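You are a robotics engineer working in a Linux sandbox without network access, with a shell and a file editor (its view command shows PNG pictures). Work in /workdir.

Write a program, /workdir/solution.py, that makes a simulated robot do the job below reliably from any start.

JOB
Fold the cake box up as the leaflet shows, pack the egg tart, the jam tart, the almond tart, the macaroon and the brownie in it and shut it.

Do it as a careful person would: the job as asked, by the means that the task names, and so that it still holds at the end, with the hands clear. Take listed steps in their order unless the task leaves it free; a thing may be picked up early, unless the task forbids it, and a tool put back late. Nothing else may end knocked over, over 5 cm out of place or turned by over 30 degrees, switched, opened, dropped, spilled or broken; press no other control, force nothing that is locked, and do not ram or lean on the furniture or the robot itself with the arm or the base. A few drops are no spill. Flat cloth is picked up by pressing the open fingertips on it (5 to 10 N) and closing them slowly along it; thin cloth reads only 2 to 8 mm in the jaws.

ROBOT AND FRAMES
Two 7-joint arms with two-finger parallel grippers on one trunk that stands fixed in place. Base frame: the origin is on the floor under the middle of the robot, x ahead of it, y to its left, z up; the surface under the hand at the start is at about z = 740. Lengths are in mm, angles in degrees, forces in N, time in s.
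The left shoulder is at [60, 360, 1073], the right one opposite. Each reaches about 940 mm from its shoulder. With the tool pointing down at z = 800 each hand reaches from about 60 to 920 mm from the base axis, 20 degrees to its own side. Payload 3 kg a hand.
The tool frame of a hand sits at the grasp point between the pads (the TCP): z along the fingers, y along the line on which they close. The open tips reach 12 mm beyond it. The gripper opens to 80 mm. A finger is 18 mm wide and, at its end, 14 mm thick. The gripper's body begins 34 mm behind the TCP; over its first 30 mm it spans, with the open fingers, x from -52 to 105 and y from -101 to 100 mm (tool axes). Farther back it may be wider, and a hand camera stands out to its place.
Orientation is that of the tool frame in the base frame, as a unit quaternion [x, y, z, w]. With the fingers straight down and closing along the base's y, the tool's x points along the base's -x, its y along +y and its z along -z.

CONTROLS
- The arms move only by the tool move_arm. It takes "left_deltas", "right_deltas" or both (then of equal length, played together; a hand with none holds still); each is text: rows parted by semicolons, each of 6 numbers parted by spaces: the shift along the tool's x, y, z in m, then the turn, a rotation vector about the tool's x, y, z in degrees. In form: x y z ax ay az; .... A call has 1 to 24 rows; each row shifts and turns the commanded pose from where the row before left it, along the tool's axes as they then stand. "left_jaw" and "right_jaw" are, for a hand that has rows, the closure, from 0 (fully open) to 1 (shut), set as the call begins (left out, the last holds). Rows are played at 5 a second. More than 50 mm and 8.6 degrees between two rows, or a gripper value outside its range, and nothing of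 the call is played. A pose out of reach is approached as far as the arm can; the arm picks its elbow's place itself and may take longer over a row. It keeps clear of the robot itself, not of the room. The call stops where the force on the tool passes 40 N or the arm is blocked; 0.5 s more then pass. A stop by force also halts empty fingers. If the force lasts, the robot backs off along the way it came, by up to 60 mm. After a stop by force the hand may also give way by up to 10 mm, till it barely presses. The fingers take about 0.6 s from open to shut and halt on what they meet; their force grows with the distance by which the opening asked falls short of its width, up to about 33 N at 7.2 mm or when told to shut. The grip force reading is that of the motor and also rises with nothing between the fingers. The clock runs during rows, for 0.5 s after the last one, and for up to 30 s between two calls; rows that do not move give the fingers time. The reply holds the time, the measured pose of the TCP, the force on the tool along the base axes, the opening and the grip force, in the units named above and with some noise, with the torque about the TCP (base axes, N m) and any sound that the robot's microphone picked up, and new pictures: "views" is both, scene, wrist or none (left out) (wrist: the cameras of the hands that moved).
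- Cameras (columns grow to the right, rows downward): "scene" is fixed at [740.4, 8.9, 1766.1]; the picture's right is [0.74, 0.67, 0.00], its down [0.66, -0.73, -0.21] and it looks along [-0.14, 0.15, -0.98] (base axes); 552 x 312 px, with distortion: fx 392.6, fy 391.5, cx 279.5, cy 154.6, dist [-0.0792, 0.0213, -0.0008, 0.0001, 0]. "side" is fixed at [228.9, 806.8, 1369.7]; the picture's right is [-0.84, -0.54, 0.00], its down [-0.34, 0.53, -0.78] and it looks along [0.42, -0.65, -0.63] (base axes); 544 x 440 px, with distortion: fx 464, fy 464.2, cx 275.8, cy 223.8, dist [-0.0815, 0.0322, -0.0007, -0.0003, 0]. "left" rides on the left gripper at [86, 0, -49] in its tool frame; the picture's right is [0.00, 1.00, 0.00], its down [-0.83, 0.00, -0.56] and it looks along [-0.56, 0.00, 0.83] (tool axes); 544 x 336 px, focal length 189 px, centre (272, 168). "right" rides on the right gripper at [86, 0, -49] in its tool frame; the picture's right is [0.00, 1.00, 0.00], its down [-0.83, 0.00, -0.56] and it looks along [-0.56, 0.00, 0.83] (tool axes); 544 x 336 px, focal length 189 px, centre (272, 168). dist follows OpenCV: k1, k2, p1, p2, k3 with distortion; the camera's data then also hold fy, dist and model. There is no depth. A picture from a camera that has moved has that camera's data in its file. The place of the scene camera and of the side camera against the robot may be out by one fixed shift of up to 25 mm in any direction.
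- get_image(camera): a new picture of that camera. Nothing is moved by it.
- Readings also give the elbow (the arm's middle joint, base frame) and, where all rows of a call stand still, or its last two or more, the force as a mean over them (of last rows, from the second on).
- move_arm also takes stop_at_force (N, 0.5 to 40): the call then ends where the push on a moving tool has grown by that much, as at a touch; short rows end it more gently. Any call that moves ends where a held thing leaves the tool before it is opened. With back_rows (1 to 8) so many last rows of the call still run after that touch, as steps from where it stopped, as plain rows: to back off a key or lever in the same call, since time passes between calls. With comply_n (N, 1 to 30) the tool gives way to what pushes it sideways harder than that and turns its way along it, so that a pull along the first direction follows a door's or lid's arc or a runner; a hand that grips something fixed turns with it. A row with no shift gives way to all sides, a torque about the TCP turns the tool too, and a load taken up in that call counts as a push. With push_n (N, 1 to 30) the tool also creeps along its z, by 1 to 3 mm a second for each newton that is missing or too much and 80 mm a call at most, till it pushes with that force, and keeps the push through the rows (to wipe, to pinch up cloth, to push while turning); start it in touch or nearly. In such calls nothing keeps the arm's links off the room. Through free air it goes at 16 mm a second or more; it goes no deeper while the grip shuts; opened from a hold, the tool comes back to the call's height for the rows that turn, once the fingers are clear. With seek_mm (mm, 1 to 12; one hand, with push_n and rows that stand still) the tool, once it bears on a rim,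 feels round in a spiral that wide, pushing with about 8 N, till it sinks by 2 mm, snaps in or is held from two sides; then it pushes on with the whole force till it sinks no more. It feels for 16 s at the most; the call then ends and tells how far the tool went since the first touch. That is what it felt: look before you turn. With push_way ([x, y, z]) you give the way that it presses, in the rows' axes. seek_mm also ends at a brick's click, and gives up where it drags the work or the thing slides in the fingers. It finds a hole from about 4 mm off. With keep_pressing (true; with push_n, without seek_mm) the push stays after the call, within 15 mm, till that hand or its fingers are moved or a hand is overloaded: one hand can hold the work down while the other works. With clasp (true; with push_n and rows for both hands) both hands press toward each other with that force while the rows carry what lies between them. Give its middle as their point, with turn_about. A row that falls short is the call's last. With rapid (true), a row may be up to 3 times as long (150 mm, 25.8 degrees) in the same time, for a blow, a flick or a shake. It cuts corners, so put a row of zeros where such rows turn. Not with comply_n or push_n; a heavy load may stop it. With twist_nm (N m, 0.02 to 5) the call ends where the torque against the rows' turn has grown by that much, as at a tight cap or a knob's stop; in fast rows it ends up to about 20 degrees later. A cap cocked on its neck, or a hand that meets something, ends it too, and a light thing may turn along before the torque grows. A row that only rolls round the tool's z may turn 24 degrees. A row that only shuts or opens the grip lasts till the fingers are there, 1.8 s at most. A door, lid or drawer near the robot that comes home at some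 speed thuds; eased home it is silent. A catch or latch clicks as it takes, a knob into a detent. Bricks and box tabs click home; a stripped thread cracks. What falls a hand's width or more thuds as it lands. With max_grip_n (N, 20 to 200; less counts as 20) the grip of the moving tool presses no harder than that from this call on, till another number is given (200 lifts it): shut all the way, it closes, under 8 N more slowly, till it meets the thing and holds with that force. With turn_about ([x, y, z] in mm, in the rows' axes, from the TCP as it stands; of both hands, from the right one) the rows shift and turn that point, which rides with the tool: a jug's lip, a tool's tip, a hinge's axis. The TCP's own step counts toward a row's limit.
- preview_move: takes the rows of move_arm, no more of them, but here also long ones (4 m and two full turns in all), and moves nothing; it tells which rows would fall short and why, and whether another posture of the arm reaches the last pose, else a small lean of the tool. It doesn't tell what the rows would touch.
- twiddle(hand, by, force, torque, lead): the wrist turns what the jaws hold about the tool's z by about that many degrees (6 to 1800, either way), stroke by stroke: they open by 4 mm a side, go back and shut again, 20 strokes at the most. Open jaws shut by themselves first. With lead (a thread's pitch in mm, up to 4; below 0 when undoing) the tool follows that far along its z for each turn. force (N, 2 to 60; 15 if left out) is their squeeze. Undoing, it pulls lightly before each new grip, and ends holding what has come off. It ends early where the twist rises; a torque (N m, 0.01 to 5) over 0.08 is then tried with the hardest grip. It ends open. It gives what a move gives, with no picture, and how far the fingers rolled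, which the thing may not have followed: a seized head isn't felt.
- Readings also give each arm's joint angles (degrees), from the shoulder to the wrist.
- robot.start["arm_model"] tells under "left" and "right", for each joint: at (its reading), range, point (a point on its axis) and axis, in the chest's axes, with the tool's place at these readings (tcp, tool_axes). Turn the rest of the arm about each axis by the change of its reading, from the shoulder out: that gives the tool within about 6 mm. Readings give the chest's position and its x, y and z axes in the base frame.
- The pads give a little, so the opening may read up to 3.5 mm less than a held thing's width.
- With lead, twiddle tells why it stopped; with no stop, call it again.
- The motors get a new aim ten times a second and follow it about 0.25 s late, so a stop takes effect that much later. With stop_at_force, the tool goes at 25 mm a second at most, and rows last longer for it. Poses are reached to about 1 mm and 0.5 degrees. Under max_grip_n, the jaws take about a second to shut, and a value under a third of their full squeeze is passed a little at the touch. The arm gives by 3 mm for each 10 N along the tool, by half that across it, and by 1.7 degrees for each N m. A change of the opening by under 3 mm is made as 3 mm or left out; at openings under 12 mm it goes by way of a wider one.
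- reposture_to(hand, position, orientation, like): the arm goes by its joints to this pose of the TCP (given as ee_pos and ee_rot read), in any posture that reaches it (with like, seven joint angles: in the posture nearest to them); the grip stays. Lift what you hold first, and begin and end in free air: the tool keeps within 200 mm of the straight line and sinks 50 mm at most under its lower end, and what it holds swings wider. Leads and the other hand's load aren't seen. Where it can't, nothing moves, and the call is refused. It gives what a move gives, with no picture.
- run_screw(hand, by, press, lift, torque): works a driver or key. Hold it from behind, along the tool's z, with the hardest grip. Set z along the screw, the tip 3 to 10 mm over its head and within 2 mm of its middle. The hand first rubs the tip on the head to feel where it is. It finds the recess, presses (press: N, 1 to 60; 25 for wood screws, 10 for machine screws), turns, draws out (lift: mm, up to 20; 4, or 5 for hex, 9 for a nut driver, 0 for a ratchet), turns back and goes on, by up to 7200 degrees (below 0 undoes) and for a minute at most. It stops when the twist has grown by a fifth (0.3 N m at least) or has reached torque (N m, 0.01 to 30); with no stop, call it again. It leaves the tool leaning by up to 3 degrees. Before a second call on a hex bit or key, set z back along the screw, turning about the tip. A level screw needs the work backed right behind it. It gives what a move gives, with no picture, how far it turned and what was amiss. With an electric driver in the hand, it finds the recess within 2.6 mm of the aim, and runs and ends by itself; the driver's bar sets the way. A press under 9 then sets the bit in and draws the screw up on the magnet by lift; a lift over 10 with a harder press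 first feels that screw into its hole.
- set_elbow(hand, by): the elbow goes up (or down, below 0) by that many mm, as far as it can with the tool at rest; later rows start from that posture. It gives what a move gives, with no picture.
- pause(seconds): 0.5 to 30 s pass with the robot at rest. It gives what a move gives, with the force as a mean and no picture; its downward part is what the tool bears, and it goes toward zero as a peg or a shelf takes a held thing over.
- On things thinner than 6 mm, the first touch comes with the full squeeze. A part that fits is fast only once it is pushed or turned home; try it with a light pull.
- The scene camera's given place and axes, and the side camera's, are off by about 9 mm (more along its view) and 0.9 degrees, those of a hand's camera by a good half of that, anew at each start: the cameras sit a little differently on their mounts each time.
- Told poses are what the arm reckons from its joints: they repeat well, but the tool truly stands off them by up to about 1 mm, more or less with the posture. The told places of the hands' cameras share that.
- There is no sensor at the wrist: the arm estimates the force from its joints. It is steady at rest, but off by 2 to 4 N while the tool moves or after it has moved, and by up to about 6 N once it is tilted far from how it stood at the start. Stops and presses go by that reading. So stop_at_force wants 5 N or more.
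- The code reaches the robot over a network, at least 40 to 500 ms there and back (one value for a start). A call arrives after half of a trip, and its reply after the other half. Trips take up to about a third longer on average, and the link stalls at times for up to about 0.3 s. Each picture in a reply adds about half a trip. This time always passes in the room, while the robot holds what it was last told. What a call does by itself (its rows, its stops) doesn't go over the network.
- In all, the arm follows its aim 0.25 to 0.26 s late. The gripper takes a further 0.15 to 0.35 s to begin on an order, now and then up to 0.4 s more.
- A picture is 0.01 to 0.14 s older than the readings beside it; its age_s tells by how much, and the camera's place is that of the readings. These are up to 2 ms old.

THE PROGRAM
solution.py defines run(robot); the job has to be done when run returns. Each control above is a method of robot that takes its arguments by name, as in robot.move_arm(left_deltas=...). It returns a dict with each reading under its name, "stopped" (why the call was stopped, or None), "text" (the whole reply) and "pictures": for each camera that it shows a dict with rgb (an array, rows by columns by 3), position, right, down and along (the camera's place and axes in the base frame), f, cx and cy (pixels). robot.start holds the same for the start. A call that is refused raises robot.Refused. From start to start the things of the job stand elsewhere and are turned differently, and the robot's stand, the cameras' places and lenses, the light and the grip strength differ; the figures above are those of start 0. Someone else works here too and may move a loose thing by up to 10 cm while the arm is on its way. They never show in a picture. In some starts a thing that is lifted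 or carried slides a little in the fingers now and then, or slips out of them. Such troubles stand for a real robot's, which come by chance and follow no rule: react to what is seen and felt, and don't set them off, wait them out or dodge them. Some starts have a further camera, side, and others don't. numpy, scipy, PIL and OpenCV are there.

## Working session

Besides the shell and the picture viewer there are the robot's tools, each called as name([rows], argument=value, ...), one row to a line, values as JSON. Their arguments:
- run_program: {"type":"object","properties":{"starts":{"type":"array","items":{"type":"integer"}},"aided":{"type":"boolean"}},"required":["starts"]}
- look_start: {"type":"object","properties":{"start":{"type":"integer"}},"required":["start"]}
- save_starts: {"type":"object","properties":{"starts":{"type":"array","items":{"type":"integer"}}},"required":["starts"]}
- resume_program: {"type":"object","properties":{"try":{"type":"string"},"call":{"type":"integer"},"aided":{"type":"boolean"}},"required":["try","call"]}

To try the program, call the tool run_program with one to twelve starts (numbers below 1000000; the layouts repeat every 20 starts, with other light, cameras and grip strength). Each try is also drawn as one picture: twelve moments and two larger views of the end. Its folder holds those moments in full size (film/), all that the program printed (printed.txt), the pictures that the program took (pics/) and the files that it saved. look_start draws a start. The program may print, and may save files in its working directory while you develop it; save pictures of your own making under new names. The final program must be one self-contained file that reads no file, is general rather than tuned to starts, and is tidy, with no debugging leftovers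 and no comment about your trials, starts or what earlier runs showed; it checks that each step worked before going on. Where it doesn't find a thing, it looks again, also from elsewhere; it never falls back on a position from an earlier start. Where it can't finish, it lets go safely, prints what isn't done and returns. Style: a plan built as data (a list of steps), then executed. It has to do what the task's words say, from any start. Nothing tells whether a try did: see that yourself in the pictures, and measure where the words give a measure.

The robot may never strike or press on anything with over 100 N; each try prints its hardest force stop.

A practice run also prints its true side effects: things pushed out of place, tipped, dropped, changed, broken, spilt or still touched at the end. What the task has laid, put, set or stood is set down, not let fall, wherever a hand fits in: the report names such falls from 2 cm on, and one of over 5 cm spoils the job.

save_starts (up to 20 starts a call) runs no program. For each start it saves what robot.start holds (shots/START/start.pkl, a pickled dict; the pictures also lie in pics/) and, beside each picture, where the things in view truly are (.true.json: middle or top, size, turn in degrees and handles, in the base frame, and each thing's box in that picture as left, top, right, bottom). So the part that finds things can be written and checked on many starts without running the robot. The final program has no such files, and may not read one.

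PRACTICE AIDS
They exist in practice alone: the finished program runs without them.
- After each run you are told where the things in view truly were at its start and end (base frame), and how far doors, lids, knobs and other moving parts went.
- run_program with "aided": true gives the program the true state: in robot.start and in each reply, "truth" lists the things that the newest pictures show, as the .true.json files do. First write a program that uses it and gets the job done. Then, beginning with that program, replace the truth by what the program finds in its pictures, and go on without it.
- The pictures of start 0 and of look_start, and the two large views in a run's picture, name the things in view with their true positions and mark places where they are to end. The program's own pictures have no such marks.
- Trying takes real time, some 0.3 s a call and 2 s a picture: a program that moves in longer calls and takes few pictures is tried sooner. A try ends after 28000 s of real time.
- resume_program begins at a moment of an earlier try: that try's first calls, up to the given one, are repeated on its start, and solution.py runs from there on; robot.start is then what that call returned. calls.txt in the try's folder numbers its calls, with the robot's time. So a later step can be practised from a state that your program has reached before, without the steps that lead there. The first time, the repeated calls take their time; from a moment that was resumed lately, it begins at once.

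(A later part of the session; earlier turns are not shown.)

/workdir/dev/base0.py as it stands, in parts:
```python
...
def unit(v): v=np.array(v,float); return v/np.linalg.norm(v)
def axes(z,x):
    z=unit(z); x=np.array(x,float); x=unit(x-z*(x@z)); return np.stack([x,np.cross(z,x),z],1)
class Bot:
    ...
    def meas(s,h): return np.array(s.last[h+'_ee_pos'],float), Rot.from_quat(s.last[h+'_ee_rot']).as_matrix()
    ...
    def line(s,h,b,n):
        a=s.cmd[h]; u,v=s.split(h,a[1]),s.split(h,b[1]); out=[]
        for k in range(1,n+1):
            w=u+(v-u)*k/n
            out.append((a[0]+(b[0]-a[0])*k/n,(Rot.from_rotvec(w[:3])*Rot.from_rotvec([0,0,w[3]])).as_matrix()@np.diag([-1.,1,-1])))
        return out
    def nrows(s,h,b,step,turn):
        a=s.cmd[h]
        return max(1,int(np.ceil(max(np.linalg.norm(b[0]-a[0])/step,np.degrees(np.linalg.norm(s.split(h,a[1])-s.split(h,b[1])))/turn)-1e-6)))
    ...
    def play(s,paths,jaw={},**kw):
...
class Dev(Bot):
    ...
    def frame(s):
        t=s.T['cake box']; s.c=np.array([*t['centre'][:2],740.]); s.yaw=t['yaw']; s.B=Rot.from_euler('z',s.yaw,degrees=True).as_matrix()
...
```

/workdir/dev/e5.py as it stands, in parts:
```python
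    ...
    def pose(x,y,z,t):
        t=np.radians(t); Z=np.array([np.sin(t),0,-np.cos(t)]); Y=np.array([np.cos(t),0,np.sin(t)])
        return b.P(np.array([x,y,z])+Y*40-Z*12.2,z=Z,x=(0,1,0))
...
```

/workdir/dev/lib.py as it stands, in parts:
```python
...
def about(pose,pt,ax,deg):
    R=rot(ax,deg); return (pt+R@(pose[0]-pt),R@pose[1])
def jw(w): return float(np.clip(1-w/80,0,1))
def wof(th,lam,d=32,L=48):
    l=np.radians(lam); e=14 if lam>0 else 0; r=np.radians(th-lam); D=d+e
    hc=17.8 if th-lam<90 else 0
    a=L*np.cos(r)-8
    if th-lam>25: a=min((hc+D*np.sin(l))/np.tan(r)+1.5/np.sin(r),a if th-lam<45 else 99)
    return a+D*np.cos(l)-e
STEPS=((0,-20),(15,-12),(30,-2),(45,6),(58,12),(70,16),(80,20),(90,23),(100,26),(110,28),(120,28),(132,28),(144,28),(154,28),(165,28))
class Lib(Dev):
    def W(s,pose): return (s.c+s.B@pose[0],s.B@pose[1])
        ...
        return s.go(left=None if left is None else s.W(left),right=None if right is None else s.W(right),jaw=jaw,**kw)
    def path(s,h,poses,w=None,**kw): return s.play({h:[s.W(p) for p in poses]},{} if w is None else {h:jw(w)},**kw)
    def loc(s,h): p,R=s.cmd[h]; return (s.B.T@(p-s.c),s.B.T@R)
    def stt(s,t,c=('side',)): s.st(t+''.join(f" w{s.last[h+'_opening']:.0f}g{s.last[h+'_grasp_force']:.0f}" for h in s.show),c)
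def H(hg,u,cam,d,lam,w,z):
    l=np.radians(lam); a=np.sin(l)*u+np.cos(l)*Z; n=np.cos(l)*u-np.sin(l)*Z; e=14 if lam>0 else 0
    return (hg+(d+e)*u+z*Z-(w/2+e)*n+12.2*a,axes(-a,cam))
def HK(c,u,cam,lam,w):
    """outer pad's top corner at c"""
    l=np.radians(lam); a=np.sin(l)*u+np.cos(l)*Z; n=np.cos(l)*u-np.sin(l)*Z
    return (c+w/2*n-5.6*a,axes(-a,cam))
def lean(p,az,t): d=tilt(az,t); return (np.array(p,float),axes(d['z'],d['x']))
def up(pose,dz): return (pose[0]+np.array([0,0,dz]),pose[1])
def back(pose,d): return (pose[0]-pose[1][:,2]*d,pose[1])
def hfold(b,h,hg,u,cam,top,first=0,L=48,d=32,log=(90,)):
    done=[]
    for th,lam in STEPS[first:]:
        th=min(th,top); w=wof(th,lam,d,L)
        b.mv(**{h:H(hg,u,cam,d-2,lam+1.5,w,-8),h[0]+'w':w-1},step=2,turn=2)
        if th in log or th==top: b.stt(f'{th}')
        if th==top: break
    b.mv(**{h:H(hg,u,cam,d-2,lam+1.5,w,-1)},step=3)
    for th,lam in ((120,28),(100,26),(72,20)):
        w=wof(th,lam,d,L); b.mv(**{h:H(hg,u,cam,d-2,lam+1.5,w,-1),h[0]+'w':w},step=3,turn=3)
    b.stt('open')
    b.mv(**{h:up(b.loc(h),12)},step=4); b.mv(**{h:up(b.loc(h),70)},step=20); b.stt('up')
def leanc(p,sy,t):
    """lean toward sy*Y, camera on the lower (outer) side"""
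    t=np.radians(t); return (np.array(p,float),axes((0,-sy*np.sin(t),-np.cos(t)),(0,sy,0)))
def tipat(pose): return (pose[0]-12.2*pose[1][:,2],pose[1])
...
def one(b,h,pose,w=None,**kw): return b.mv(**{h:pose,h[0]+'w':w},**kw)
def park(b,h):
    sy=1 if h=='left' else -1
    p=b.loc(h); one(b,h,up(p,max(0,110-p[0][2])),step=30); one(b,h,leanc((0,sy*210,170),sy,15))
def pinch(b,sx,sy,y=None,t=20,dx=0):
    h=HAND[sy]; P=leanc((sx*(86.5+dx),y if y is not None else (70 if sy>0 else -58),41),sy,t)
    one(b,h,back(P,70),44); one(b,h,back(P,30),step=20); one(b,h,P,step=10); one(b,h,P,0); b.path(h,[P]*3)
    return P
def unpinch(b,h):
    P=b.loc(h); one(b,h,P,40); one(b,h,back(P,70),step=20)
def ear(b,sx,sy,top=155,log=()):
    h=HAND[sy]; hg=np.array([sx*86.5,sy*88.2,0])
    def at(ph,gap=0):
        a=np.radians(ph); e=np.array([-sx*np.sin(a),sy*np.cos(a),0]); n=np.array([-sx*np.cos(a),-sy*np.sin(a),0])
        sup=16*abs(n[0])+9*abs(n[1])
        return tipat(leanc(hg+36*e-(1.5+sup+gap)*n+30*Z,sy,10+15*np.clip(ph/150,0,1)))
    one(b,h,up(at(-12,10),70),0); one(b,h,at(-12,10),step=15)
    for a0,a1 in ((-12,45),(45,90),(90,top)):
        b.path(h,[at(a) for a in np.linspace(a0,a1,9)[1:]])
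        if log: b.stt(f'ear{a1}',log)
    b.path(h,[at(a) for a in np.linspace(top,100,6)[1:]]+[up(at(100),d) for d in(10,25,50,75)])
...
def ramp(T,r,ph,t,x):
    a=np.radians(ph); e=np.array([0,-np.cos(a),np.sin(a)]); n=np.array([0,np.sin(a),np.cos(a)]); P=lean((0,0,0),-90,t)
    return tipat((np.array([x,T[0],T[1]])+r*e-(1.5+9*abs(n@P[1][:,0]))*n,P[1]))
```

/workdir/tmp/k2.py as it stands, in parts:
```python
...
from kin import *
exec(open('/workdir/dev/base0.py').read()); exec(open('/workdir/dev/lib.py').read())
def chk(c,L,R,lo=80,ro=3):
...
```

```bash
cd /workdir; python3 - <<'E'
s=open('dev/lib.py').read()
old=s[s.index("    def path(s,h"):s.index("    def loc(s,h)")]
s=s.replace(old,'''    def path(s,h,poses,w=None,step=30,turn=7,**kw):
        keep=s.cmd[h]; out=[]
        for p in poses:
            p=s.W(p); out+=s.line(h,p,s.nrows(h,p,step,turn)); s.cmd[h]=p
        s.cmd[h]=keep
        return s.play({h:out},{} if w is None else {h:jw(w)},**kw)
''')
open('dev/lib.py','w').write(s)
E
./mk e18 590 90
```

```text
mock ok 20 calls
```

resume_program(try="028_start10", call=231, aided=true)

```text
start 10: the program ran to its end; ended at 365 s after 37 calls; force stops 0; side effects: tart box left side is still touched; picture: runs/030_start10/film.png
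truly, at the start (base frame, mm): cake box middle [660.0, 58.0, 741.0], turned 0.0 degrees; egg tart middle [615.0, -188.0, 761.0], turned -90.0 degrees; cake box inside top [660.0, 60.0, 743.0], turned 0.0 degrees; jam tart middle [615.0, -272.0, 761.0], turned -86.0 degrees; almond tart middle [700.0, -188.0, 761.0], turned -82.0 degrees; macaroon middle [700.0, -272.0, 762.0], turned -78.0 degrees; brownie middle [785.0, -230.0, 761.0], turned -74.0 degrees; brown pastry board middle [700.0, -230.0, 745.0], turned -90.0 degrees; cake box back wall middle [661.0, 174.0, 741.0], turned to -0.0 degrees (shut 90.0, open 0.0); cake box left back ear middle [551.0, 175.0, 741.0], turned to 0.0 degrees (shut 90.0, open 0.0); cake box lid middle [662.0, 285.0, 741.0], turned to 0.0 degrees (shut 90.0, open 0.0); cake box right back ear middle [772.0, 173.0, 741.0], turned to 0.0 degrees (shut 90.0, open 0.0); cake box left lid wing middle [561.0, 289.0, 741.0], turned to 0.0 degrees (shut 90.0, open 0.0); red napkin middle [668.0, -627.0, 768.0], its own corners [[647.0, -597.0, 741.0], [666.0, -751.0, 741.0], [764.0, -563.0, 767.0], [682.0, -478.0, 749.0]], 21% lying open; cake box left side middle [550.0, 59.0, 741.0], turned to 0.0 degrees (shut 90.0, open 0.0); cake box right lid wing middle [763.0, 287.0, 741.0], turned to 0.0 degrees (shut 90.0, open 0.0)
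truly, at the end (base frame, mm): cake box middle [593.0, 123.0, 741.0], turned 0.0 degrees; egg tart middle [615.0, -188.0, 761.0], turned -90.0 degrees; cake box inside top [593.0, 125.0, 743.0], turned 0.0 degrees; jam tart middle [615.0, -272.0, 761.0], turned -86.0 degrees; almond tart middle [700.0, -188.0, 761.0], turned -82.0 degrees; macaroon middle [700.0, -272.0, 762.0], turned -78.0 degrees; brownie middle [785.0, -230.0, 761.0], turned -74.0 degrees; cake box left side middle [507.0, 123.0, 766.0], turned to 89.9 degrees (shut 90.0, open 0.0); cake box left back ear middle [533.0, 218.0, 765.0], turned to 77.0 degrees (shut 90.0, open 0.0); cake box inner wall middle [593.0, 7.0, 809.0], turned to 1.5 degrees (shut 90.0, open 0.0); cake box wall top middle [593.0, 2.0, 783.0], turned to 47.3 degrees (shut 90.0, open 0.0); cake box back wall middle [593.0, 239.0, 742.0], turned to 0.0 degrees (shut 90.0, open 0.0); cake box left front ear middle [536.0, 34.0, 766.0], turned to 87.3 degrees (shut 90.0, open 0.0); cake box front wall middle [593.0, 17.0, 760.0], turned to 51.5 degrees (shut 90.0, open 0.0); cake box right front ear middle [658.0, 29.0, 772.0], turned to 77.3 degrees (shut 90.0, open 0.0); cake box right back ear middle [660.0, 217.0, 771.0], turned to 77.9 degrees (shut 90.0, open 0.0)
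truly, parts that move: cake box back wall turns from 90 (shut) to 0 (open) degrees: -0 at the start, -1.8 to 0.3 on the way, 0 at the end; cake box left back ear turns from 90 (shut) to 0 (open) degrees: 0 at the start, -24.9 to 149.5 on the way, 77 at the end; cake box lid turns from 90 (shut) to 0 (open) degrees: 0 at the start, 0 to 0.2 on the way, 0 at the end; cake box right back ear turns from 90 (shut) to 0 (open) degrees: 0 at the start, 0 to 150.7 on the way, 77.9 at the end; cake box left lid wing turns from 90 (shut) to 0 (open) degrees: 0 at the start, 0 to 0 on the way, 0 at the end; cake box left side turns from 90 (shut) to 0 (open) degrees: 0 at the start, 0 to 145.3 on the way, 89.9 at the end; cake box right lid wing turns from 90 (shut) to 0 (open) degrees: 0 at the start, 0 to 0.1 on the way, 0.1 at the end; cake box right side turns from 90 (shut) to 0 (open) degrees: 0 at the start, 0 to 133.5 on the way, 91.7 at the end
lift w3g44 w40g0 | [590.0, 123.0, 764.0] 0.0 11 LS=80 LB=77 LF=80 RB=78 RS=75 |  e[-0.4 -0.4 -0.4][0.4 0.2 0.1] l[-86.9  34.6  78.6] F[-0.2 -1.3 -0.9] e[ 0.1  0.1 -0.1][0. 0. 0.] r[  -0.3 -245.   169.2] F[0.7 1.  0.4]
held w3g44 w0g34 | [592.0, 123.0, 742.0] 0.0 0 LS=90 LB=77 IW=5 WT=6 LF=80 FW=10 RF=77 RB=78 |  e[ 0.5 -0.5  5.1][0.4 0.1 0.1] l[-86.   34.5  40.1] F[-2.1  0.2 14.6] e[-0.2 -0.7  0.3][ 0.2 -0.1 -0.1] r[ -62.2 -195.    17.1] F[ 0.2 -1.8 -0.7]
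fw40 w3g44 w0g34 | [593.0, 123.0, 741.0] 0.0 0 LS=90 LB=77 IW=6 WT=8 LF=86 FW=35 RF=77 RB=78 |  e[ 0.9 -0.4  5.1][ 0.6 -0.1  0.2] l[-85.6  34.6  40.1] F[ 1.6 -3.1 11.9] e[-0.6 -0.3 -0.4][ 0.  -0.1 -0.1] r[ -62.6 -169.3   52.3] F[ 0.3 -0.8 -1.7]
fw88 w3g44 w0g34 | [593.0, 123.0, 741.0] 0.0 0 LS=90 LB=77 IW=6 LF=89 WT=7 FW=83 RF=87 RB=78 |  e[ 0.9 -0.2  4.9][ 0.4 -0.1  0. ] l[-85.6  34.8  39.9] F[-1.2 -1.5 15.9] e[-0.6 -0.3  0.1][ 0.1 -0.  -0.1] r[ -62.6 -111.6   89.1] F[-0.3  0.9  1.5]
iw130 w3g44 w0g34 | [594.0, 124.0, 741.0] 1.0 0 LS=90 IW=13 LF=96 LB=77 WT=28 FW=91 RF=99 RB=78 |  e[1.3 0.  4.8][ 0.3 -0.1  0.3] l[-85.2  35.   39.8] F[ 0.9 -0.7 11. ] e[-1.4 -1.1  0.8][0.  0.1 0.3] r[-55.4 -77.3  88.4] F[-2.4 -2.7  2. ]
iw165 w3g45 w0g34 | [595.0, 125.0, 741.0] 1.0 0 LS=90 LF=103 IW=12 WT=60 LB=77 FW=91 RF=111 RB=78 |  e[1.5 0.3 4.6][ 0.3 -0.2  0.5] l[-85.   35.3  39.6] F[-1.2 -0.6 17. ] e[-1.9  0.   2.7][-0.2  0.2  0.2] r[-48.9 -63.7  76.5] F[-3.9 -0.7  6.4]
iw185 w3g44 w0g34 | [595.0, 125.0, 741.0] 1.0 0 LS=90 LF=96 IW=11 WT=79 LB=77 FW=91 RF=116 RS=88 |  e[1.6 0.3 4.5][ 0.4 -0.2  0.4] l[-84.9  35.3  39.5] F[-0.3  0.1 16.6] e[-1.8  0.6  2.6][0.3 0.1 0.1] r[-44.8 -59.5  66.7] F[-5.2  0.1  7. ]
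iw205 w3g44 w0g34 | [595.0, 125.0, 741.0] 1.0 0 LS=89 IW=11 LF=90 WT=86 LB=77 FW=91 RF=115 RS=92 |  e[1.6 0.4 4.4][ 0.4 -0.3  0.5] l[-84.9  35.4  39.4] F[ 1.  -1.3 13.6] e[-2.1  1.1  9.2][ 0.4 -0.2  0.1] r[-41.1 -58.6  62.3] F[-6.5 -0.3 18.4]
rest w3g44 w0g34 | [593.0, 123.0, 742.0] 0.0 0 LS=90 LB=77 IW=2 WT=47 LF=87 FW=52 RF=77 RB=78 |  e[1.1 0.3 4.3][ 0.4 -0.1  0. ] l[-85.4  35.3  39.3] F[ 0.7 -0.2 11. ] e[-0.6  0.5  0.3][-0.  -0.  -0.1] r[ -40.6 -166.7  129.5] F[-0.8  0.5 -1. ]
```

```bash
cd /workdir
python3 - <<'E'
s=open('dev/lib.py').read()
a=s.index("def hfold("); z=s.index("def leanc(")
s=s[:a]+'''SHO={'left':np.array([60,360,740.]),'right':np.array([60,-360,740.])}
def pressed(b,h,pose,ez):
    r=b.B.T@(b.c-SHO[h])+pose[0]; r=unit(r*(1,1,0))
    return (pose[0]-ez*(Z+0.25*r),pose[1])
def hpose(b,h,hg,u,cam,d,th,lam,L,ez):
    w=wof(th,lam,d,L); l=np.radians(lam); arm=(w/2+(14 if lam>0 else 0))*np.cos(l)-12.2*np.sin(l)
    return pressed(b,h,H(hg,u,cam,d,lam+0.0017*1.9*ez*arm,w,3),ez),w
def hangle(b,h,hg,u):
    p,R=b.meas(h); p=b.B.T@(p-b.c); R=b.B.T@R; n=R[:,1]*np.sign(R[:,1]@u); q=p+12.2*R[:,2]-n*b.last[h+'_opening']/2-hg
    x,z=q@u,q[2]-1.5
    return 180-np.degrees(np.arctan2(z,x)-np.arcsin(1.5/np.hypot(x,z)))
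def hfold(b,h,hg,u,cam,top,first=0,L=48,d=39,log=()):
    for th,lam in STEPS[first:]:
        th=min(th,top); P,w=hpose(b,h,hg,u,cam,d,th,lam,L,10)
        one(b,h,P,w,step=2.5,turn=2.5)
        if th in log or th==top: b.stt(f'{th} est{hangle(b,h,hg,u):.0f}')
        if th==top: break
    one(b,h,hpose(b,h,hg,u,cam,d,top,28,L,3)[0],step=3)
    for th,lam in ((120,28),(100,26),(75,20)):
        one(b,h,*hpose(b,h,hg,u,cam,d,th,lam,L,3),step=3,turn=3)
    one(b,h,up(b.loc(h),12),step=4); one(b,h,up(b.loc(h),70),step=20); b.stt('up')
'''+s[z:]
s=s.replace("(120,28),(132,28),(144,28),(154,28),(165,28))","(120,28),(132,28),(144,28),(156,28),(170,28))")
s+='''
def mark(b,t): print('==',t,'clock',b.last['clock'])
def hook_edge(b,hg,u,cam,L,top,d=39):
    h='left'; e=hg-L*u
    A=HK(e-9*u-5.5*Z,u,cam,-20,80); E=HK(e+(L+d-81-0)*u-5.5*Z,u,cam,-20,80)
    one(b,h,up(A,70),80); one(b,h,up(A,15),step=20); one(b,h,A,step=8); one(b,h,E,step=6)
    one(b,h,pressed(b,h,H(hg,u,cam,d,-18.5,80,3),10),step=2.5)
    hfold(b,h,hg,u,cam,top,0,L,d)
def hook_tilt(b,hg,L,top,edge,holder,d=39):
    piv=np.array([edge,0,0]); T=lambda pose,t:about(pose,piv,-Y,t); pt=lambda p,t:T((np.array(p,float),np.eye(3)),t)[0]
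    R=hg[0]+L-edge; t9=np.degrees(28/R); y=hg[1]; xe=hg[0]+L
    one(b,'right',T(holder,np.degrees(46/R)),step=3,turn=3)
    E=HK(pt((xe-6,y,0),t9),-X,Y,-28,80); A=(E[0]+(25,0,0),E[1])
    one(b,'left',up(A,90),80); one(b,'left',A,step=15); one(b,'left',E,step=6)
    one(b,'right',T(holder,t9-1),step=3,turn=3); b.stt('rest'); unpinch(b,'right'); park(b,'right')
    one(b,'left',HK(np.array((xe-8.5,y,23.)),-X,Y,-10,80),step=3,turn=3)
    w=wof(30,-3,d,L)+5
    one(b,'left',H(hg,-X,Y,d,-3,w,6),w,step=2,turn=2)
    w=wof(35,3,d,L); one(b,'left',pressed(b,'left',H(hg,-X,Y,d,4,w,3),8),w,step=2,turn=2); b.stt('4')
    hfold(b,'left',hg,-X,Y,top,3,L,d)
def sides(b,EDGE):
    a=np.radians(b.yaw); dx=EDGE+14+86.5*np.cos(a)-b.c[0]; D=b.B.T@np.array([dx/.92,55/.92,0]); G=lambda p:(np.array(p,float),axes(-Z,Y))
    one(b,'left',G((0,65,70)),0); one(b,'left',G((0,65,18))); one(b,'left',G((0,65,10)),step=2); one(b,'left',G(D+(0,65,10)),step=8); one(b,'left',G(D+(0,65,70))); b.stt('drag'); b.frame()
    hook_edge(b,np.array([-86.5,0,0]),X,Y,48,156); b.frame(); park(b,'left'); mark(b,'LS')
    P=pinch(b,-1,-1,y=-20); b.c[0]=EDGE+46.5; b.B=np.eye(3); one(b,'right',up(P,1),step=8,turn=2); b.stt('moved')
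    hook_tilt(b,np.array([86.5,55,0]),48,156,-46.5,P); b.frame(); mark(b,'RS')
def ears(b,EDGE):
    P=pinch(b,-1,1); b.c[0]=EDGE+110; b.B=np.eye(3); one(b,'left',up(P,1),step=8,turn=2); one(b,'left',up(P,-3),step=2)
    ear(b,-1,-1); unpinch(b,'left'); b.stt('LF'); b.frame()
    P=pinch(b,1,1); one(b,'left',up(P,-3),step=2)
    ear(b,1,-1); unpinch(b,'left'); b.stt('RF'); b.frame(); park(b,'left')
    P=pinch(b,1,-1); one(b,'right',up(P,-3),step=2)
    ear(b,1,1); unpinch(b,'right'); b.stt('RB'); b.frame()
    P=pinch(b,-1,-1); one(b,'right',up(P,-3),step=2)
    ear(b,-1,1); unpinch(b,'right'); park(b,'right'); park(b,'left'); b.stt('LB'); b.frame(); mark(b,'ears')
def front12(b):
    P=pinch(b,-1,1,y=35); one(b,'left',up(P,38),step=8)
    xf=-62
    R0=tipat(lean((xf,-185,9),-90,50))
    one(b,'right',up(back(R0,50),110),0); one(b,'right',back(R0,50),step=25); one(b,'right',R0,step=8)
    one(b,'left',up(P,0),step=5); one(b,'left',up(P,-6),step=2)
    b.path('right',[ramp((-91.6,1.5),80,a,50,xf) for a in np.linspace(12,88,20)]); b.stt('fw88'); mark(b,'fw88')
    T=(-89,50)
    for a0,a1 in((90,130),(130,165),(165,185),(185,205),(205,225)):
        r=b.path('right',[ramp(T,36,a,50-15*(a-90)/130,xf+(a-90)*.2) for a in np.linspace(a0,a1,8)]); b.stt(f'iw{a1}',('side','right'))
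        if r['stopped'] or r['right_contact_force'][2]>15: break
    b.path('right',[ramp(T,40,a,45,-40) for a in np.linspace(a1-15,100,8)]); p=b.loc('right'); one(b,'right',(p[0]+(0,-70,30),p[1]),step=10); b.stt('rest',('side','right')); mark(b,'front12')
'''
s=s.replace("def ear(b,sx,sy,top=155","def ear(b,sx,sy,top=166").replace("up(at(-12,10),70),0); one(b,h,at(-12,10)","up(at(-35,8),70),0); one(b,h,at(-35,8)").replace("((-12,45),(45,90),(90,top))","((-35,45),(45,90),(90,top))")
open('dev/lib.py','w').write(s)
E
cat > dev/e19.py <<'E'
def run(robot):
    b=Lib(robot); E=490
    sides(b,E); b.show=(); ears(b,E); b.show=('right',); front12(b)
E
./mk e19 660 58
```

```text
MOCK call 22 ['left'] clear (120, '', '') err 0 lim 42 floor (-2, 'hand') [array([  6.,  57.,  25.,  81., -10.,  71., -59.])]
MOCK call 23 ['left'] clear (120, '', '') err 0 lim 41 floor (-3, 'hand') [array([  6.,  58.,  25.,  81., -10.,  71., -59.])]
MOCK call 24 ['left'] clear (120, '', '') err 0 lim 40 floor (-5, 'hand') [array([  6.,  59.,  25.,  80., -10.,  72., -59.])]
MOCK call 25 ['left'] clear (120, '', '') err 0 lim 41 floor (3, 'hand') [array([  6.,  58.,  25.,  80., -10.,  72., -59.])]
MOCK call 56 ['left'] clear (120, '', '') err 0 lim 23 floor (5, 'hand') [array([ 51.,  43., -32., 124., -49., -10.,  -8.])]
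MOCK call 57 ['left'] clear (120, '', '') err 0 lim 19 floor (1, 'hand') [array([ 58.,  45., -38., 125., -48., -14.,  -6.])]
MOCK call 58 ['left'] clear (120, '', '') err 0 lim 19 floor (-1, 'hand') [array([ 58.,  46., -38., 126., -47., -14.,  -6.])]
MOCK call 59 ['left'] clear (120, '', '') err 0 lim 19 floor (-2, 'hand') [array([ 59.,  46., -39., 126., -47., -14.,  -6.])]
MOCK call 60 ['left'] clear (120, '', '') err 0 lim 18 floor (-3, 'hand') [array([ 59.,  46., -39., 126., -47., -15.,  -6.])]
MOCK call 61 ['left'] clear (120, '', '') err 0 lim 18 floor (-5, 'hand') [array([ 60.,  46., -39., 127., -47., -15.,  -6.])]
MOCK call 62 ['left'] clear (120, '', '') err 0 lim 20 floor (3, 'hand') [array([ 58.,  44., -38., 127., -48., -13.,  -6.])]
mock ok 150 calls
```

run_program(starts=[10], aided=true)

```text
start 10: the program ran to its end; ended at 283 s after 176 calls; force stops 0; side effects: tart box left side is still touched; picture: runs/031_start10/film.png
truly, at the start (base frame, mm): cake box middle [660.0, 58.0, 741.0], turned 0.0 degrees; egg tart middle [615.0, -188.0, 761.0], turned -90.0 degrees; cake box inside top [660.0, 60.0, 743.0], turned 0.0 degrees; jam tart middle [615.0, -272.0, 761.0], turned -86.0 degrees; almond tart middle [700.0, -188.0, 761.0], turned -82.0 degrees; macaroon middle [700.0, -272.0, 762.0], turned -78.0 degrees; brownie middle [785.0, -230.0, 761.0], turned -74.0 degrees; brown pastry board middle [700.0, -230.0, 745.0], turned -90.0 degrees; cake box back wall middle [661.0, 174.0, 741.0], turned to -0.0 degrees (shut 90.0, open 0.0); cake box left back ear middle [551.0, 175.0, 741.0], turned to 0.0 degrees (shut 90.0, open 0.0); cake box lid middle [662.0, 285.0, 741.0], turned to 0.0 degrees (shut 90.0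, open 0.0); cake box right back ear middle [772.0, 173.0, 741.0], turned to 0.0 degrees (shut 90.0, open 0.0); cake box left lid wing middle [561.0, 289.0, 741.0], turned to 0.0 degrees (shut 90.0, open 0.0); red napkin middle [668.0, -627.0, 768.0], its own corners [[647.0, -597.0, 741.0], [666.0, -751.0, 741.0], [764.0, -563.0, 767.0], [682.0, -478.0, 749.0]], 21% lying open; cake box left side middle [550.0, 59.0, 741.0], turned to 0.0 degrees (shut 90.0, open 0.0); cake box right lid wing middle [763.0, 287.0, 741.0], turned to 0.0 degrees (shut 90.0, open 0.0)
truly, at the end (base frame, mm): cake box middle [605.0, 112.0, 741.0], turned 1.0 degrees; egg tart middle [615.0, -188.0, 761.0], turned -90.0 degrees; cake box inside top [605.0, 113.0, 743.0], turned 1.0 degrees; jam tart middle [615.0, -272.0, 761.0], turned -86.0 degrees; almond tart middle [700.0, -188.0, 761.0], turned -82.0 degrees; macaroon middle [700.0, -272.0, 762.0], turned -78.0 degrees; brownie middle [785.0, -230.0, 761.0], turned -74.0 degrees; cake box left side middle [519.0, 111.0, 766.0], turned to 90.0 degrees (shut 90.0, open 0.0); cake box left back ear middle [545.0, 202.0, 765.0], turned to 83.7 degrees (shut 90.0, open 0.0); cake box inner wall middle [606.0, 7.0, 804.0], turned to 29.2 degrees (shut 90.0, open 0.0); cake box wall top middle [607.0, -9.0, 783.0], turned to 49.1 degrees (shut 90.0, open 0.0); cake box back wall middle [604.0, 227.0, 741.0], turned to 0.0 degrees (shut 90.0, open 0.0); cake box left front ear middle [549.0, 21.0, 766.0], turned to 87.4 degrees (shut 90.0, open 0.0); cake box front wall middle [606.0, 5.0, 761.0], turned to 51.8 degrees (shut 90.0, open 0.0); cake box right back ear middle [670.0, 204.0, 771.0], turned to 83.3 degrees (shut 90.0, open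 0.0); cake box right front ear middle [670.0, 20.0, 771.0], turned to 82.3 degrees (shut 90.0, open 0.0)
truly, parts that move: cake box back wall turns from 90 (shut) to 0 (open) degrees: -0 at the start, -0.2 to 0.1 on the way, 0 at the end; cake box left back ear turns from 90 (shut) to 0 (open) degrees: 0 at the start, -19.7 to 161.9 on the way, 83.7 at the end; cake box lid turns from 90 (shut) to 0 (open) degrees: 0 at the start, 0 to 0.1 on the way, 0 at the end; cake box right back ear turns from 90 (shut) to 0 (open) degrees: 0 at the start, -7.3 to 161 on the way, 83.3 at the end; cake box left lid wing turns from 90 (shut) to 0 (open) degrees: 0 at the start, 0 to 0 on the way, 0 at the end; cake box left side turns from 90 (shut) to 0 (open) degrees: 0 at the start, 0 to 143.5 on the way, 90 at the end; cake box right lid wing turns from 90 (shut) to 0 (open) degrees: 0 at the start, 0 to 0.1 on the way, 0.1 at the end; cake box right side turns from 90 (shut) to 0 (open) degrees: 0 at the start, 0 to 138.3 on the way, 91.7 at the end
124.8  71. ] F[ 0.8 -0.2 -0.7]
156 est149 w16g7 | [597.0, 110.0, 741.0] 0.0 0 LS=144 LB=-19 LF=-19 |  e[-0.7 -2.  10.3][ 0.1  0.5 -0.1] l[-49.6  -0.9  24.3] F[-8.6  1.5 23.9]
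up w63g0 | [604.0, 110.0, 742.0] 0.0 0 LS=80 LB=-6 LF=-6 |  e[-0.4  0.3  0.6][ 0.1  0.1 -0. ] l[-72.9   0.7 109.8] F[ 0.5  0.1 -0.8]
== LS clock 52.7
moved w63g0 | [537.0, 109.0, 742.0] 0.0 0 LS=90 LF=-6 LB=-6 |  e[-0.1 -0.2  0.6][-0.   0.3  0. ] l[ 67.4 209.8 170.6] F[ 0.1 -0.6  0.3]
rest w80g0 | [535.0, 110.0, 749.0] 0.0 9 LS=91 LF=-6 LB=-6 |  e[ 0.2 -0.4  1.3][0.2 0.2 0.3] l[88.7 54.6 42.1] F[ 0.7  0.3 -2. ]
4 w71g0 | [529.0, 110.0, 741.0] 0.0 0 RS=33 LS=80 LB=-6 |  e[ 1.1 -0.8  6.2][-0.1  1.2  0.2] l[81.6 54.9 16.8] F[ 1.4 -0.2  8.9]
156 est152 w16g5 | [527.0, 110.0, 741.0] 0.0 0 RS=138 RB=-7 LS=80 LB=-6 RF=-7 |  e[ 2.4 -0.7 10.1][-0.2 -0.6  0.4] l[46.8 55.2 24.1] F[ 5.5 -1.2 19.9]
up w63g0 | [522.0, 109.0, 742.0] 0.0 0 RS=77 RB=-1 RF=-1 LF=-6 LS=80 |  e[-0.4 -0.2  2. ][ 0.1  0.1 -0.1] l[ 70.7  55.1 111.2] F[-0.5 -1.7 -0.8]
== RS clock 113.2
LF | [601.0, 110.0, 742.0] 0.0 0 LB=-6 LF=84 LS=80 RF=-1 | 
RF | [602.0, 110.0, 742.0] 0.0 0 RB=-1 RF=82 RS=77 LF=84 | 
RB | [602.0, 110.0, 742.0] 0.0 0 RF=82 RB=84 RS=77 LF=84 LB=-6 | 
LB | [603.0, 110.0, 742.0] 0.0 0 RF=82 LF=84 RB=83 LB=84 | 
== ears clock 230.8
fw88 w0g34 | [604.0, 111.0, 742.0] 0.0 0 LS=90 LB=84 IW=6 LF=89 WT=7 FW=82 RF=87 RB=83 |  e[-0.3 -0.3  0.6][ 0.  0. -0.] r[ -62.3 -111.6   89.6] F[ 0.  -1.8  1.4]
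== fw88 clock 260.1
iw130 w0g34 | [605.0, 112.0, 741.0] 1.0 0 LS=90 IW=13 LF=100 LB=84 WT=26 FW=91 RF=96 RB=83 |  e[-1.  -1.6  1.2][0.2 0.1 0.3] r[-55.  -77.8  88.8] F[-1.6 -2.5  0.1]
iw165 w0g34 | [606.0, 113.0, 741.0] 1.0 0 LS=90 LF=107 IW=12 WT=58 LB=84 FW=91 RF=107 RB=83 |  e[-1.6 -0.3  2.5][-0.1  0.2 -0.1] r[-48.6 -64.   76.3] F[-4.  -0.9  4.6]
iw185 w0g34 | [606.0, 113.0, 741.0] 1.0 0 LS=90 LF=99 IW=11 WT=80 LB=84 FW=91 RF=110 RS=88 |  e[-1.9  0.5  2.1][0.  0.2 0.2] r[-44.9 -59.6  66.2] F[-3.7 -0.1  4.6]
iw205 w0g34 | [606.0, 113.0, 741.0] 1.0 0 LS=90 IW=12 LF=90 WT=88 FW=90 LB=84 RF=108 RS=92 |  e[1.1 1.5 8.2][ 0.  -0.4  0.1] r[-37.9 -58.2  61.3] F[-0.1  4.5 14.9]
iw225 w0g34 | [606.0, 113.0, 741.0] 1.0 0 LS=90 IW=24 WT=83 LF=90 FW=90 LB=84 RF=105 RS=92 |  e[ 1.9  5.5 17.3][ 0.7 -0.8  0.2] r[-33.1 -57.6  59.2] F[-0.6 10.2 34. ]
rest w0g34 | [605.0, 112.0, 741.0] 1.0 0 LS=90 LB=84 IW=29 WT=49 LF=87 FW=52 RB=83 RF=82 |  e[-0.1  0.   0.6][-0.1  0.  -0.1] r[ -40.1 -167.2  129.8] F[-1.   0.  -0.7]
== front12 clock 282.3
```

```bash
cd /workdir; head -3 runs/031_start10/printed.txt | cut -c1-200; python3 - <<'E'
import glob,json
for f in sorted(glob.glob('runs/031_start10/pics/*.json'))[:30]: print(f[-18:],end=' ')
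E
grep -n "" runs/031_start10/calls.txt | sed -n '1,3p;28,36p'; sed -n '1,200p' runs/031_start10/calls.txt | awk '$4=="get_image"{printf "%s@%s ",$1,$2}'
```

```text
drag w0g32 | [593.0, 111.0, 742.0] 0.0 0  |  e[-1.  0.  1.][ 0.2 -0.2  0.1] l[-76.5 124.8  71. ] F[ 0.8 -0.2 -0.7]
156 est149 w16g7 | [597.0, 110.0, 741.0] 0.0 0 LS=144 LB=-19 LF=-19 |  e[-0.7 -2.  10.3][ 0.1  0.5 -0.1] l[-49.6  -0.9  24.3] F[-8.6  1.5 23.9]
up w63g0 | [604.0, 110.0, 742.0] 0.0 0 LS=80 LB=-6 LF=-6 |  e[-0.4  0.3  0.6][ 0.1  0.1 -0. ] l[-72.9   0.7 109.8] F[ 0.5  0.1 -0.8]
pics/000_left.json ics/000_right.json ics/000_scene.json pics/000_side.json pics/001_side.json pics/009_side.json pics/033_side.json pics/042_side.json pics/054_side.json pics/061_side.json pics/071_side.json pics/086_side.json pics/095_side.json pics/115_side.json pics/133_side.json pics/153_side.json pics/174_side.json pics/190_side.json pics/193_side.json ics/194_right.json pics/196_side.json ics/197_right.json pics/199_side.json ics/200_right.json pics/202_side.json ics/203_right.json pics/205_side.json ics/206_right.json pics/210_side.json ics/211_right.json 1:1 0.2 s get_image
2:2 3.8 s move_arm
3:3 5.0 s move_arm
28:28 41.6 s move_arm
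29:29 43.2 s move_arm
30:30 44.6 s move_arm
31:31 46.2 s move_arm
32:32 47.6 s move_arm
33:33 49.3 s move_arm
34:34 49.6 s get_image
35:35 50.7 s move_arm
36:36 52.7 s move_arm
1@0.2 7@11.5 27@40.1 34@49.6 43@65.3 49@74.8 57@87.0 69@103.7 76@113.6 92@142.2 107@168.3 124@199.5 143@231.1 157@260.4 159@263.3 160@263.8 162@266.7 163@267.1 165@270.0 166@270.5 168@273.4 169@273.9 171@276.8 172@277.2 175@282.6 176@283.1 
```

```bash
cd /workdir
cat >> dev/lib.py <<'E'
def wov(th,lam,D,L):
    l=np.radians(lam); r=np.radians(th-lam); hc=17.8 if th-lam<90 else 0
    a=(hc+D*np.sin(l))/np.tan(r)+1.5/np.sin(r)
    if th-lam<90: a=min(a,L*np.cos(r)+1.5)
    return a+D*np.cos(l)-14
def overbend(b,h,hg,u,cam,top,L,d=50):
    def at(th,lam,ez,w=None):
        w=w or wov(th,lam,d+14,L); l=np.radians(lam); arm=(w/2+14)*np.cos(l)-12.2*np.sin(l)
        return pressed(b,h,H(hg,u,cam,d,lam+0.0032*max(ez,0)*arm,w,3),ez),w
    P,w=at(0,15,0,80); A=(P[0]-6*u,P[1])
    one(b,h,up(A,75),80); one(b,h,up(A,8),step=20); one(b,h,at(0,15,10,80)[0],step=3)
    for th,lam in((75,15),(88,15),(100,15),(112,17),(124,19),(136,21),(147,22),(top,22-max(0,top-156)*.35)):
        one(b,h,*at(th,lam,10),step=6,turn=3)
    b.stt(f'over est{hangle(b,h,hg,u):.0f}')
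    one(b,h,at(top,22,4)[0],step=3)
    for th,lam in((135,21),(112,17),(82,15)): one(b,h,*at(th,lam,4),step=12,turn=4)
    b.path(h,[up(b.loc(h),z) for z in(4,8,14,30,55,80)]); b.stt('up')
def holdlid(b,y=215):
    P=tipat(leanc((0,y,3),1,12)); one(b,'left',up(P,90),0); one(b,'left',up(P,12),step=25); one(b,'left',pressed(b,'left',P,6),step=4)
def tuck(b,x=0):
    h='right'; R=axes(-Z,X); G=lambda yin,z,w:tipat((np.array([x,yin-w/2,z]),R))
    def iw(fw,ph,r=38):
        f,a=np.radians(fw),np.radians(ph); m=(f+a)/2+0.3
        T=np.array([-91.6-48*np.cos(f)-6.8*np.cos(m),1.5+48*np.sin(f)+6.8*np.sin(m)]); e=np.array([-np.cos(a),np.sin(a)]); n=np.array([np.sin(a),np.cos(a)])
        q=T+r*e-1.5*n; return q[0]-14*np.clip((180-ph)/40,0,1),q[1]
    w=54; y,z=iw(52,120)
    one(b,h,G(y-8,z+60,w),w); one(b,h,G(y-8,z+6,w),step=15)
    b.path(h,[G(*iw(f,p),w) for f,p in((52,122),(60,131),(68,141),(76,151),(83,161),(87,170),(88,180),(88,190))],step=4); b.stt('level',('side','right'))
    for dl in(22,35,47,58,68,78,88):
        a=np.radians(dl); y=-84.8+38*np.cos(a)+1.5*np.sin(a); z=49.5-38*np.sin(a)+1.5*np.cos(a); w=y+93.5
        r=one(b,h,G(y,z,w),w,step=3); b.stt(f'd{dl}')
        if r['stopped']: return
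    one(b,h,G(y,z,w),0); b.path(h,[b.loc(h)]*3); b.stt('squeezed')
    one(b,h,b.loc(h),36); b.stt('open'); one(b,h,up(b.loc(h),90),step=15); b.stt('up',('side','right'))
E
python3 - <<'E'
s=open('dev/lib.py').read()
s=s.replace("""    P=pinch(b,-1,1); b.c[0]=EDGE+110; b.B=np.eye(3); one(b,'left',up(P,1),step=8,turn=2); one(b,'left',up(P,-3),step=2)
""","""    P=pinch(b,-1,1,dx=4); b.c[0]=EDGE+115; b.B=np.eye(3); one(b,'left',up(P,1),step=8,turn=2); unpinch(b,'left'); b.stt('moved'); b.frame()
    overbend(b,'left',np.array([-86.5,0,0]),X,Y,156,48); b.frame()
    overbend(b,'left',np.array([86.5,0,0]),-X,Y,156,48); b.frame(); mark(b,'over'); b.show=()
    P=pinch(b,-1,1); one(b,'left',up(P,-3),step=2)
""").replace("at(-35,8)","at(-40,8)").replace("(-35,45)","(-40,45)")
open('dev/lib.py','w').write(s)
E
cat > dev/e20.py <<'E'
def run(robot):
    b=Lib(robot); E=490
    ears(b,E); b.show=('right',); front12(b)
    unpinch(b,'left'); holdlid(b); b.stt('held'); b.frame(); mark(b,'pre-tuck'); tuck(b); one(b,'left',up(b.loc('left'),100)); park(b,'right'); b.stt('end',('side','scene'))
E
./mk e20 522 110
```

```text
mock ok 146 calls
```

resume_program(try="031_start10", call=76, aided=true)

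```text
start 10: the program ran to its end; ended at 410 s after 185 calls; force stops 0; side effects: none; picture: runs/032_start10/film.png
truly, at the start (base frame, mm): cake box middle [660.0, 58.0, 741.0], turned 0.0 degrees; egg tart middle [615.0, -188.0, 761.0], turned -90.0 degrees; cake box inside top [660.0, 60.0, 743.0], turned 0.0 degrees; jam tart middle [615.0, -272.0, 761.0], turned -86.0 degrees; almond tart middle [700.0, -188.0, 761.0], turned -82.0 degrees; macaroon middle [700.0, -272.0, 762.0], turned -78.0 degrees; brownie middle [785.0, -230.0, 761.0], turned -74.0 degrees; brown pastry board middle [700.0, -230.0, 745.0], turned -90.0 degrees; cake box back wall middle [661.0, 174.0, 741.0], turned to -0.0 degrees (shut 90.0, open 0.0); cake box left back ear middle [551.0, 175.0, 741.0], turned to 0.0 degrees (shut 90.0, open 0.0); cake box lid middle [662.0, 285.0, 741.0], turned to 0.0 degrees (shut 90.0, open 0.0); cake box right back ear middle [772.0, 173.0, 741.0], turned to 0.0 degrees (shut 90.0, open 0.0); cake box left lid wing middle [561.0, 289.0, 741.0], turned to 0.0 degrees (shut 90.0, open 0.0); red napkin middle [668.0, -627.0, 768.0], its own corners [[647.0, -597.0, 741.0], [666.0, -751.0, 741.0], [764.0, -563.0, 767.0], [682.0, -478.0, 749.0]], 21% lying open; cake box left side middle [550.0, 59.0, 741.0], turned to 0.0 degrees (shut 90.0, open 0.0); cake box right lid wing middle [763.0, 287.0, 741.0], turned to 0.0 degrees (shut 90.0, open 0.0)
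truly, at the end (base frame, mm): cake box middle [606.0, 109.0, 742.0], turned 0.0 degrees; egg tart middle [615.0, -188.0, 761.0], turned -90.0 degrees; cake box inside top [606.0, 110.0, 743.0], turned 0.0 degrees; jam tart middle [615.0, -272.0, 761.0], turned -86.0 degrees; almond tart middle [700.0, -188.0, 761.0], turned -82.0 degrees; macaroon middle [700.0, -272.0, 762.0], turned -78.0 degrees; brownie middle [785.0, -230.0, 761.0], turned -74.0 degrees; cake box lid middle [604.0, 335.0, 741.0], turned to 0.0 degrees (shut 90.0, open 0.0); cake box left lid wing middle [504.0, 338.0, 742.0], turned to 0.1 degrees (shut 90.0, open 0.0); cake box back wall middle [605.0, 224.0, 742.0], turned to -0.0 degrees (shut 90.0, open 0.0); cake box right lid wing middle [705.0, 339.0, 742.0], turned to 0.1 degrees (shut 90.0, open 0.0); cake box lid flap middle [604.0, 441.0, 742.0], turned to 0.0 degrees (shut 90.0, open 0.0); cake box left back ear middle [545.0, 199.0, 766.0], turned to 85.3 degrees (shut 90.0, open 0.0); cake box right back ear middle [665.0, 201.0, 766.0], turned to 81.4 degrees (shut 90.0, open 0.0); cake box wall top middle [606.0, 20.0, 790.0], turned to 81.3 degrees (shut 90.0, open 0.0); cake box front wall middle [606.0, 17.0, 766.0], turned to 89.5 degrees (shut 90.0, open 0.0)
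truly, parts that move: cake box back wall turns from 90 (shut) to 0 (open) degrees: -0 at the start, -1.1 to 0.2 on the way, -0 at the end; cake box left back ear turns from 90 (shut) to 0 (open) degrees: 0 at the start, -23.2 to 165.4 on the way, 85.3 at the end; cake box lid turns from 90 (shut) to 0 (open) degrees: 0 at the start, 0 to 0.9 on the way, 0 at the end; cake box right back ear turns from 90 (shut) to 0 (open) degrees: 0 at the start, -13.3 to 158.9 on the way, 81.4 at the end; cake box left lid wing turns from 90 (shut) to 0 (open) degrees: 0 at the start, 0 to 0.1 on the way, 0.1 at the end; cake box left side turns from 90 (shut) to 0 (open) degrees: 0 at the start, 0 to 144.8 on the way, 84.4 at the end; cake box right lid wing turns from 90 (shut) to 0 (open) degrees: 0 at the start, 0 to 0.1 on the way, 0.1 at the end; cake box right side turns from 90 (shut) to 0 (open) degrees: 0 at the start, 0 to 141.3 on the way, 91.5 at the end
LS=90 LF=90 IW=15 WT=97 FW=90 LB=85 RF=95 RS=92 |  e[0.  0.9 1.5][ 0.   0.4 -0.1] r[-39.  -58.8  54.6] F[1.1 2.1 6.1]
iw225 w0g34 | [606.0, 109.0, 741.0] 1.0 0 LS=90 LF=90 IW=36 WT=98 FW=90 LB=85 RF=92 RS=92 |  e[-0.5  2.2  1.3][ 0.1  0.2 -0.3] r[-35.5 -60.9  43.2] F[0.4 4.2 1.8]
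rest w0g34 | [606.0, 108.0, 741.0] 0.0 0 LS=90 LB=85 IW=16 WT=56 LF=87 FW=52 RB=81 RF=83 |  e[ 0.5  0.4 -0.1][-0.   0.3 -0.1] r[ -39.5 -166.8  129.1] F[-0.4  0.3  2.6]
== front12 clock 349.2
held w0g34 | [606.0, 108.0, 742.0] 0.0 0 IW=16 WT=56 LF=84 FW=52 |  e[ 0.   0.4 -0.1][-0.   0.3 -0.1] r[ -40.  -166.8  129.1] F[-0.1  0.3  1.9]
== pre-tuck clock 360.4
level w53g0 | [606.0, 108.0, 741.0] 0.0 0 WT=66 IW=30 FW=91 RF=107 LF=102 |  e[ 0.3 -0.   2.8][ 0.1  0.1 -0.3] r[  0.3 -76.4  62.1] F[ 0.3 -0.4  6.1]
d22 w44g0 | [606.0, 108.0, 741.0] 0.0 0 IW=27 WT=86 FW=91 RF=94 LF=94 |  e[0.2 0.2 0.1][-0.3  0.3 -0.3] r[  0.2 -71.1  49. ] F[-0.3  0.8  1.1]
d35 w40g0 | [606.0, 108.0, 741.0] 0.0 0 IW=28 WT=96 FW=90 RF=93 LF=92 |  e[-0.2  0.9 -0. ][-0.1  0.3 -0.3] r[ -0.2 -72.3  41.1] F[-0.5  0.9  3.1]
d47 w35g0 | [606.0, 108.0, 741.0] 0.0 0 IW=36 WT=98 FW=91 RF=92 LF=92 |  e[0.1 0.7 1.3][ 0.1  0.2 -0.2] r[  0.1 -74.9  36.2] F[1.  2.3 4.2]
d58 w29g2 | [606.0, 108.0, 741.0] 0.0 0 IW=48 FW=90 WT=98 RF=90 LF=91 |  e[0.3 0.6 2. ][ 0.   0.3 -0.1] r[  0.3 -77.8  32.3] F[0.5 0.4 7.1]
d68 w22g7 | [606.0, 109.0, 741.0] 0.0 0 IW=58 FW=90 WT=98 LF=90 RF=90 |  e[0.7 0.7 3.6][ 0.1  0.2 -0.1] r[  0.7 -80.6  30.6] F[ 1.2  1.4 10.4]
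d78 w21g21 | [606.0, 109.0, 741.0] 0.0 0 IW=73 FW=89 WT=89 LF=90 RF=90 |  e[-0.6  2.3  2. ][1.  0.2 0.1] r[ -0.6 -82.2  26.8] F[-1.4  4.2  6.3]
d88 w17g27 | [606.0, 109.0, 742.0] 0.0 0 IW=107 FW=90 LID=1 WT=74 LF=90 RF=90 BW=-1 |  e[-0.6  3.6  3.3][1.3 0.1 0.1] r[ -0.6 -84.1  27.1] F[-1.6  6.6  7.5]
NOTE heard: click, click [-39.8, 42.8, 36.8, 124.3, -31.2, 24.6, -71.3] [6.8, 52.8, 31.5, 95.5, -37.5, 43.1, -123.6]
squeezed w9g38 | [606.0, 109.0, 742.0] 0.0 0 FW=90 IW=99 WT=82 LF=90 RF=90 |  e[-0.2 -0.1 -0.4][-0.1  0.3  0.1] r[ -0.2 -87.8  23.4] F[ 2.7  1.6 -1.4]
open w36g0 | [606.0, 109.0, 742.0] 0.0 0 FW=90 IW=98 WT=81 RF=90 LF=90 |  e[ 0.4  0.2 -0.7][-0.1  0.3  0.1] r[  0.4 -87.5  23.1] F[ 2.   1.7 -1.2]
up w36g0 | [606.0, 109.0, 742.0] 0.0 0 WT=81 IW=98 FW=90 LF=90 RF=90 |  e[ 0.1 -0.1 -1. ][-0.1  0.3  0.1] r[  0.1 -87.8 112.8] F[1.3 2.4 1. ]
end w36g0 | [606.0, 109.0, 742.0] 0.0 0 LB=85 RB=81 WT=81 FW=90 |  e[ 0.9  0.9 -0.4][-0.3  0.5 -0.3] r[   0.9 -209.1  169.6] F[0.3 2.9 1. ]
```

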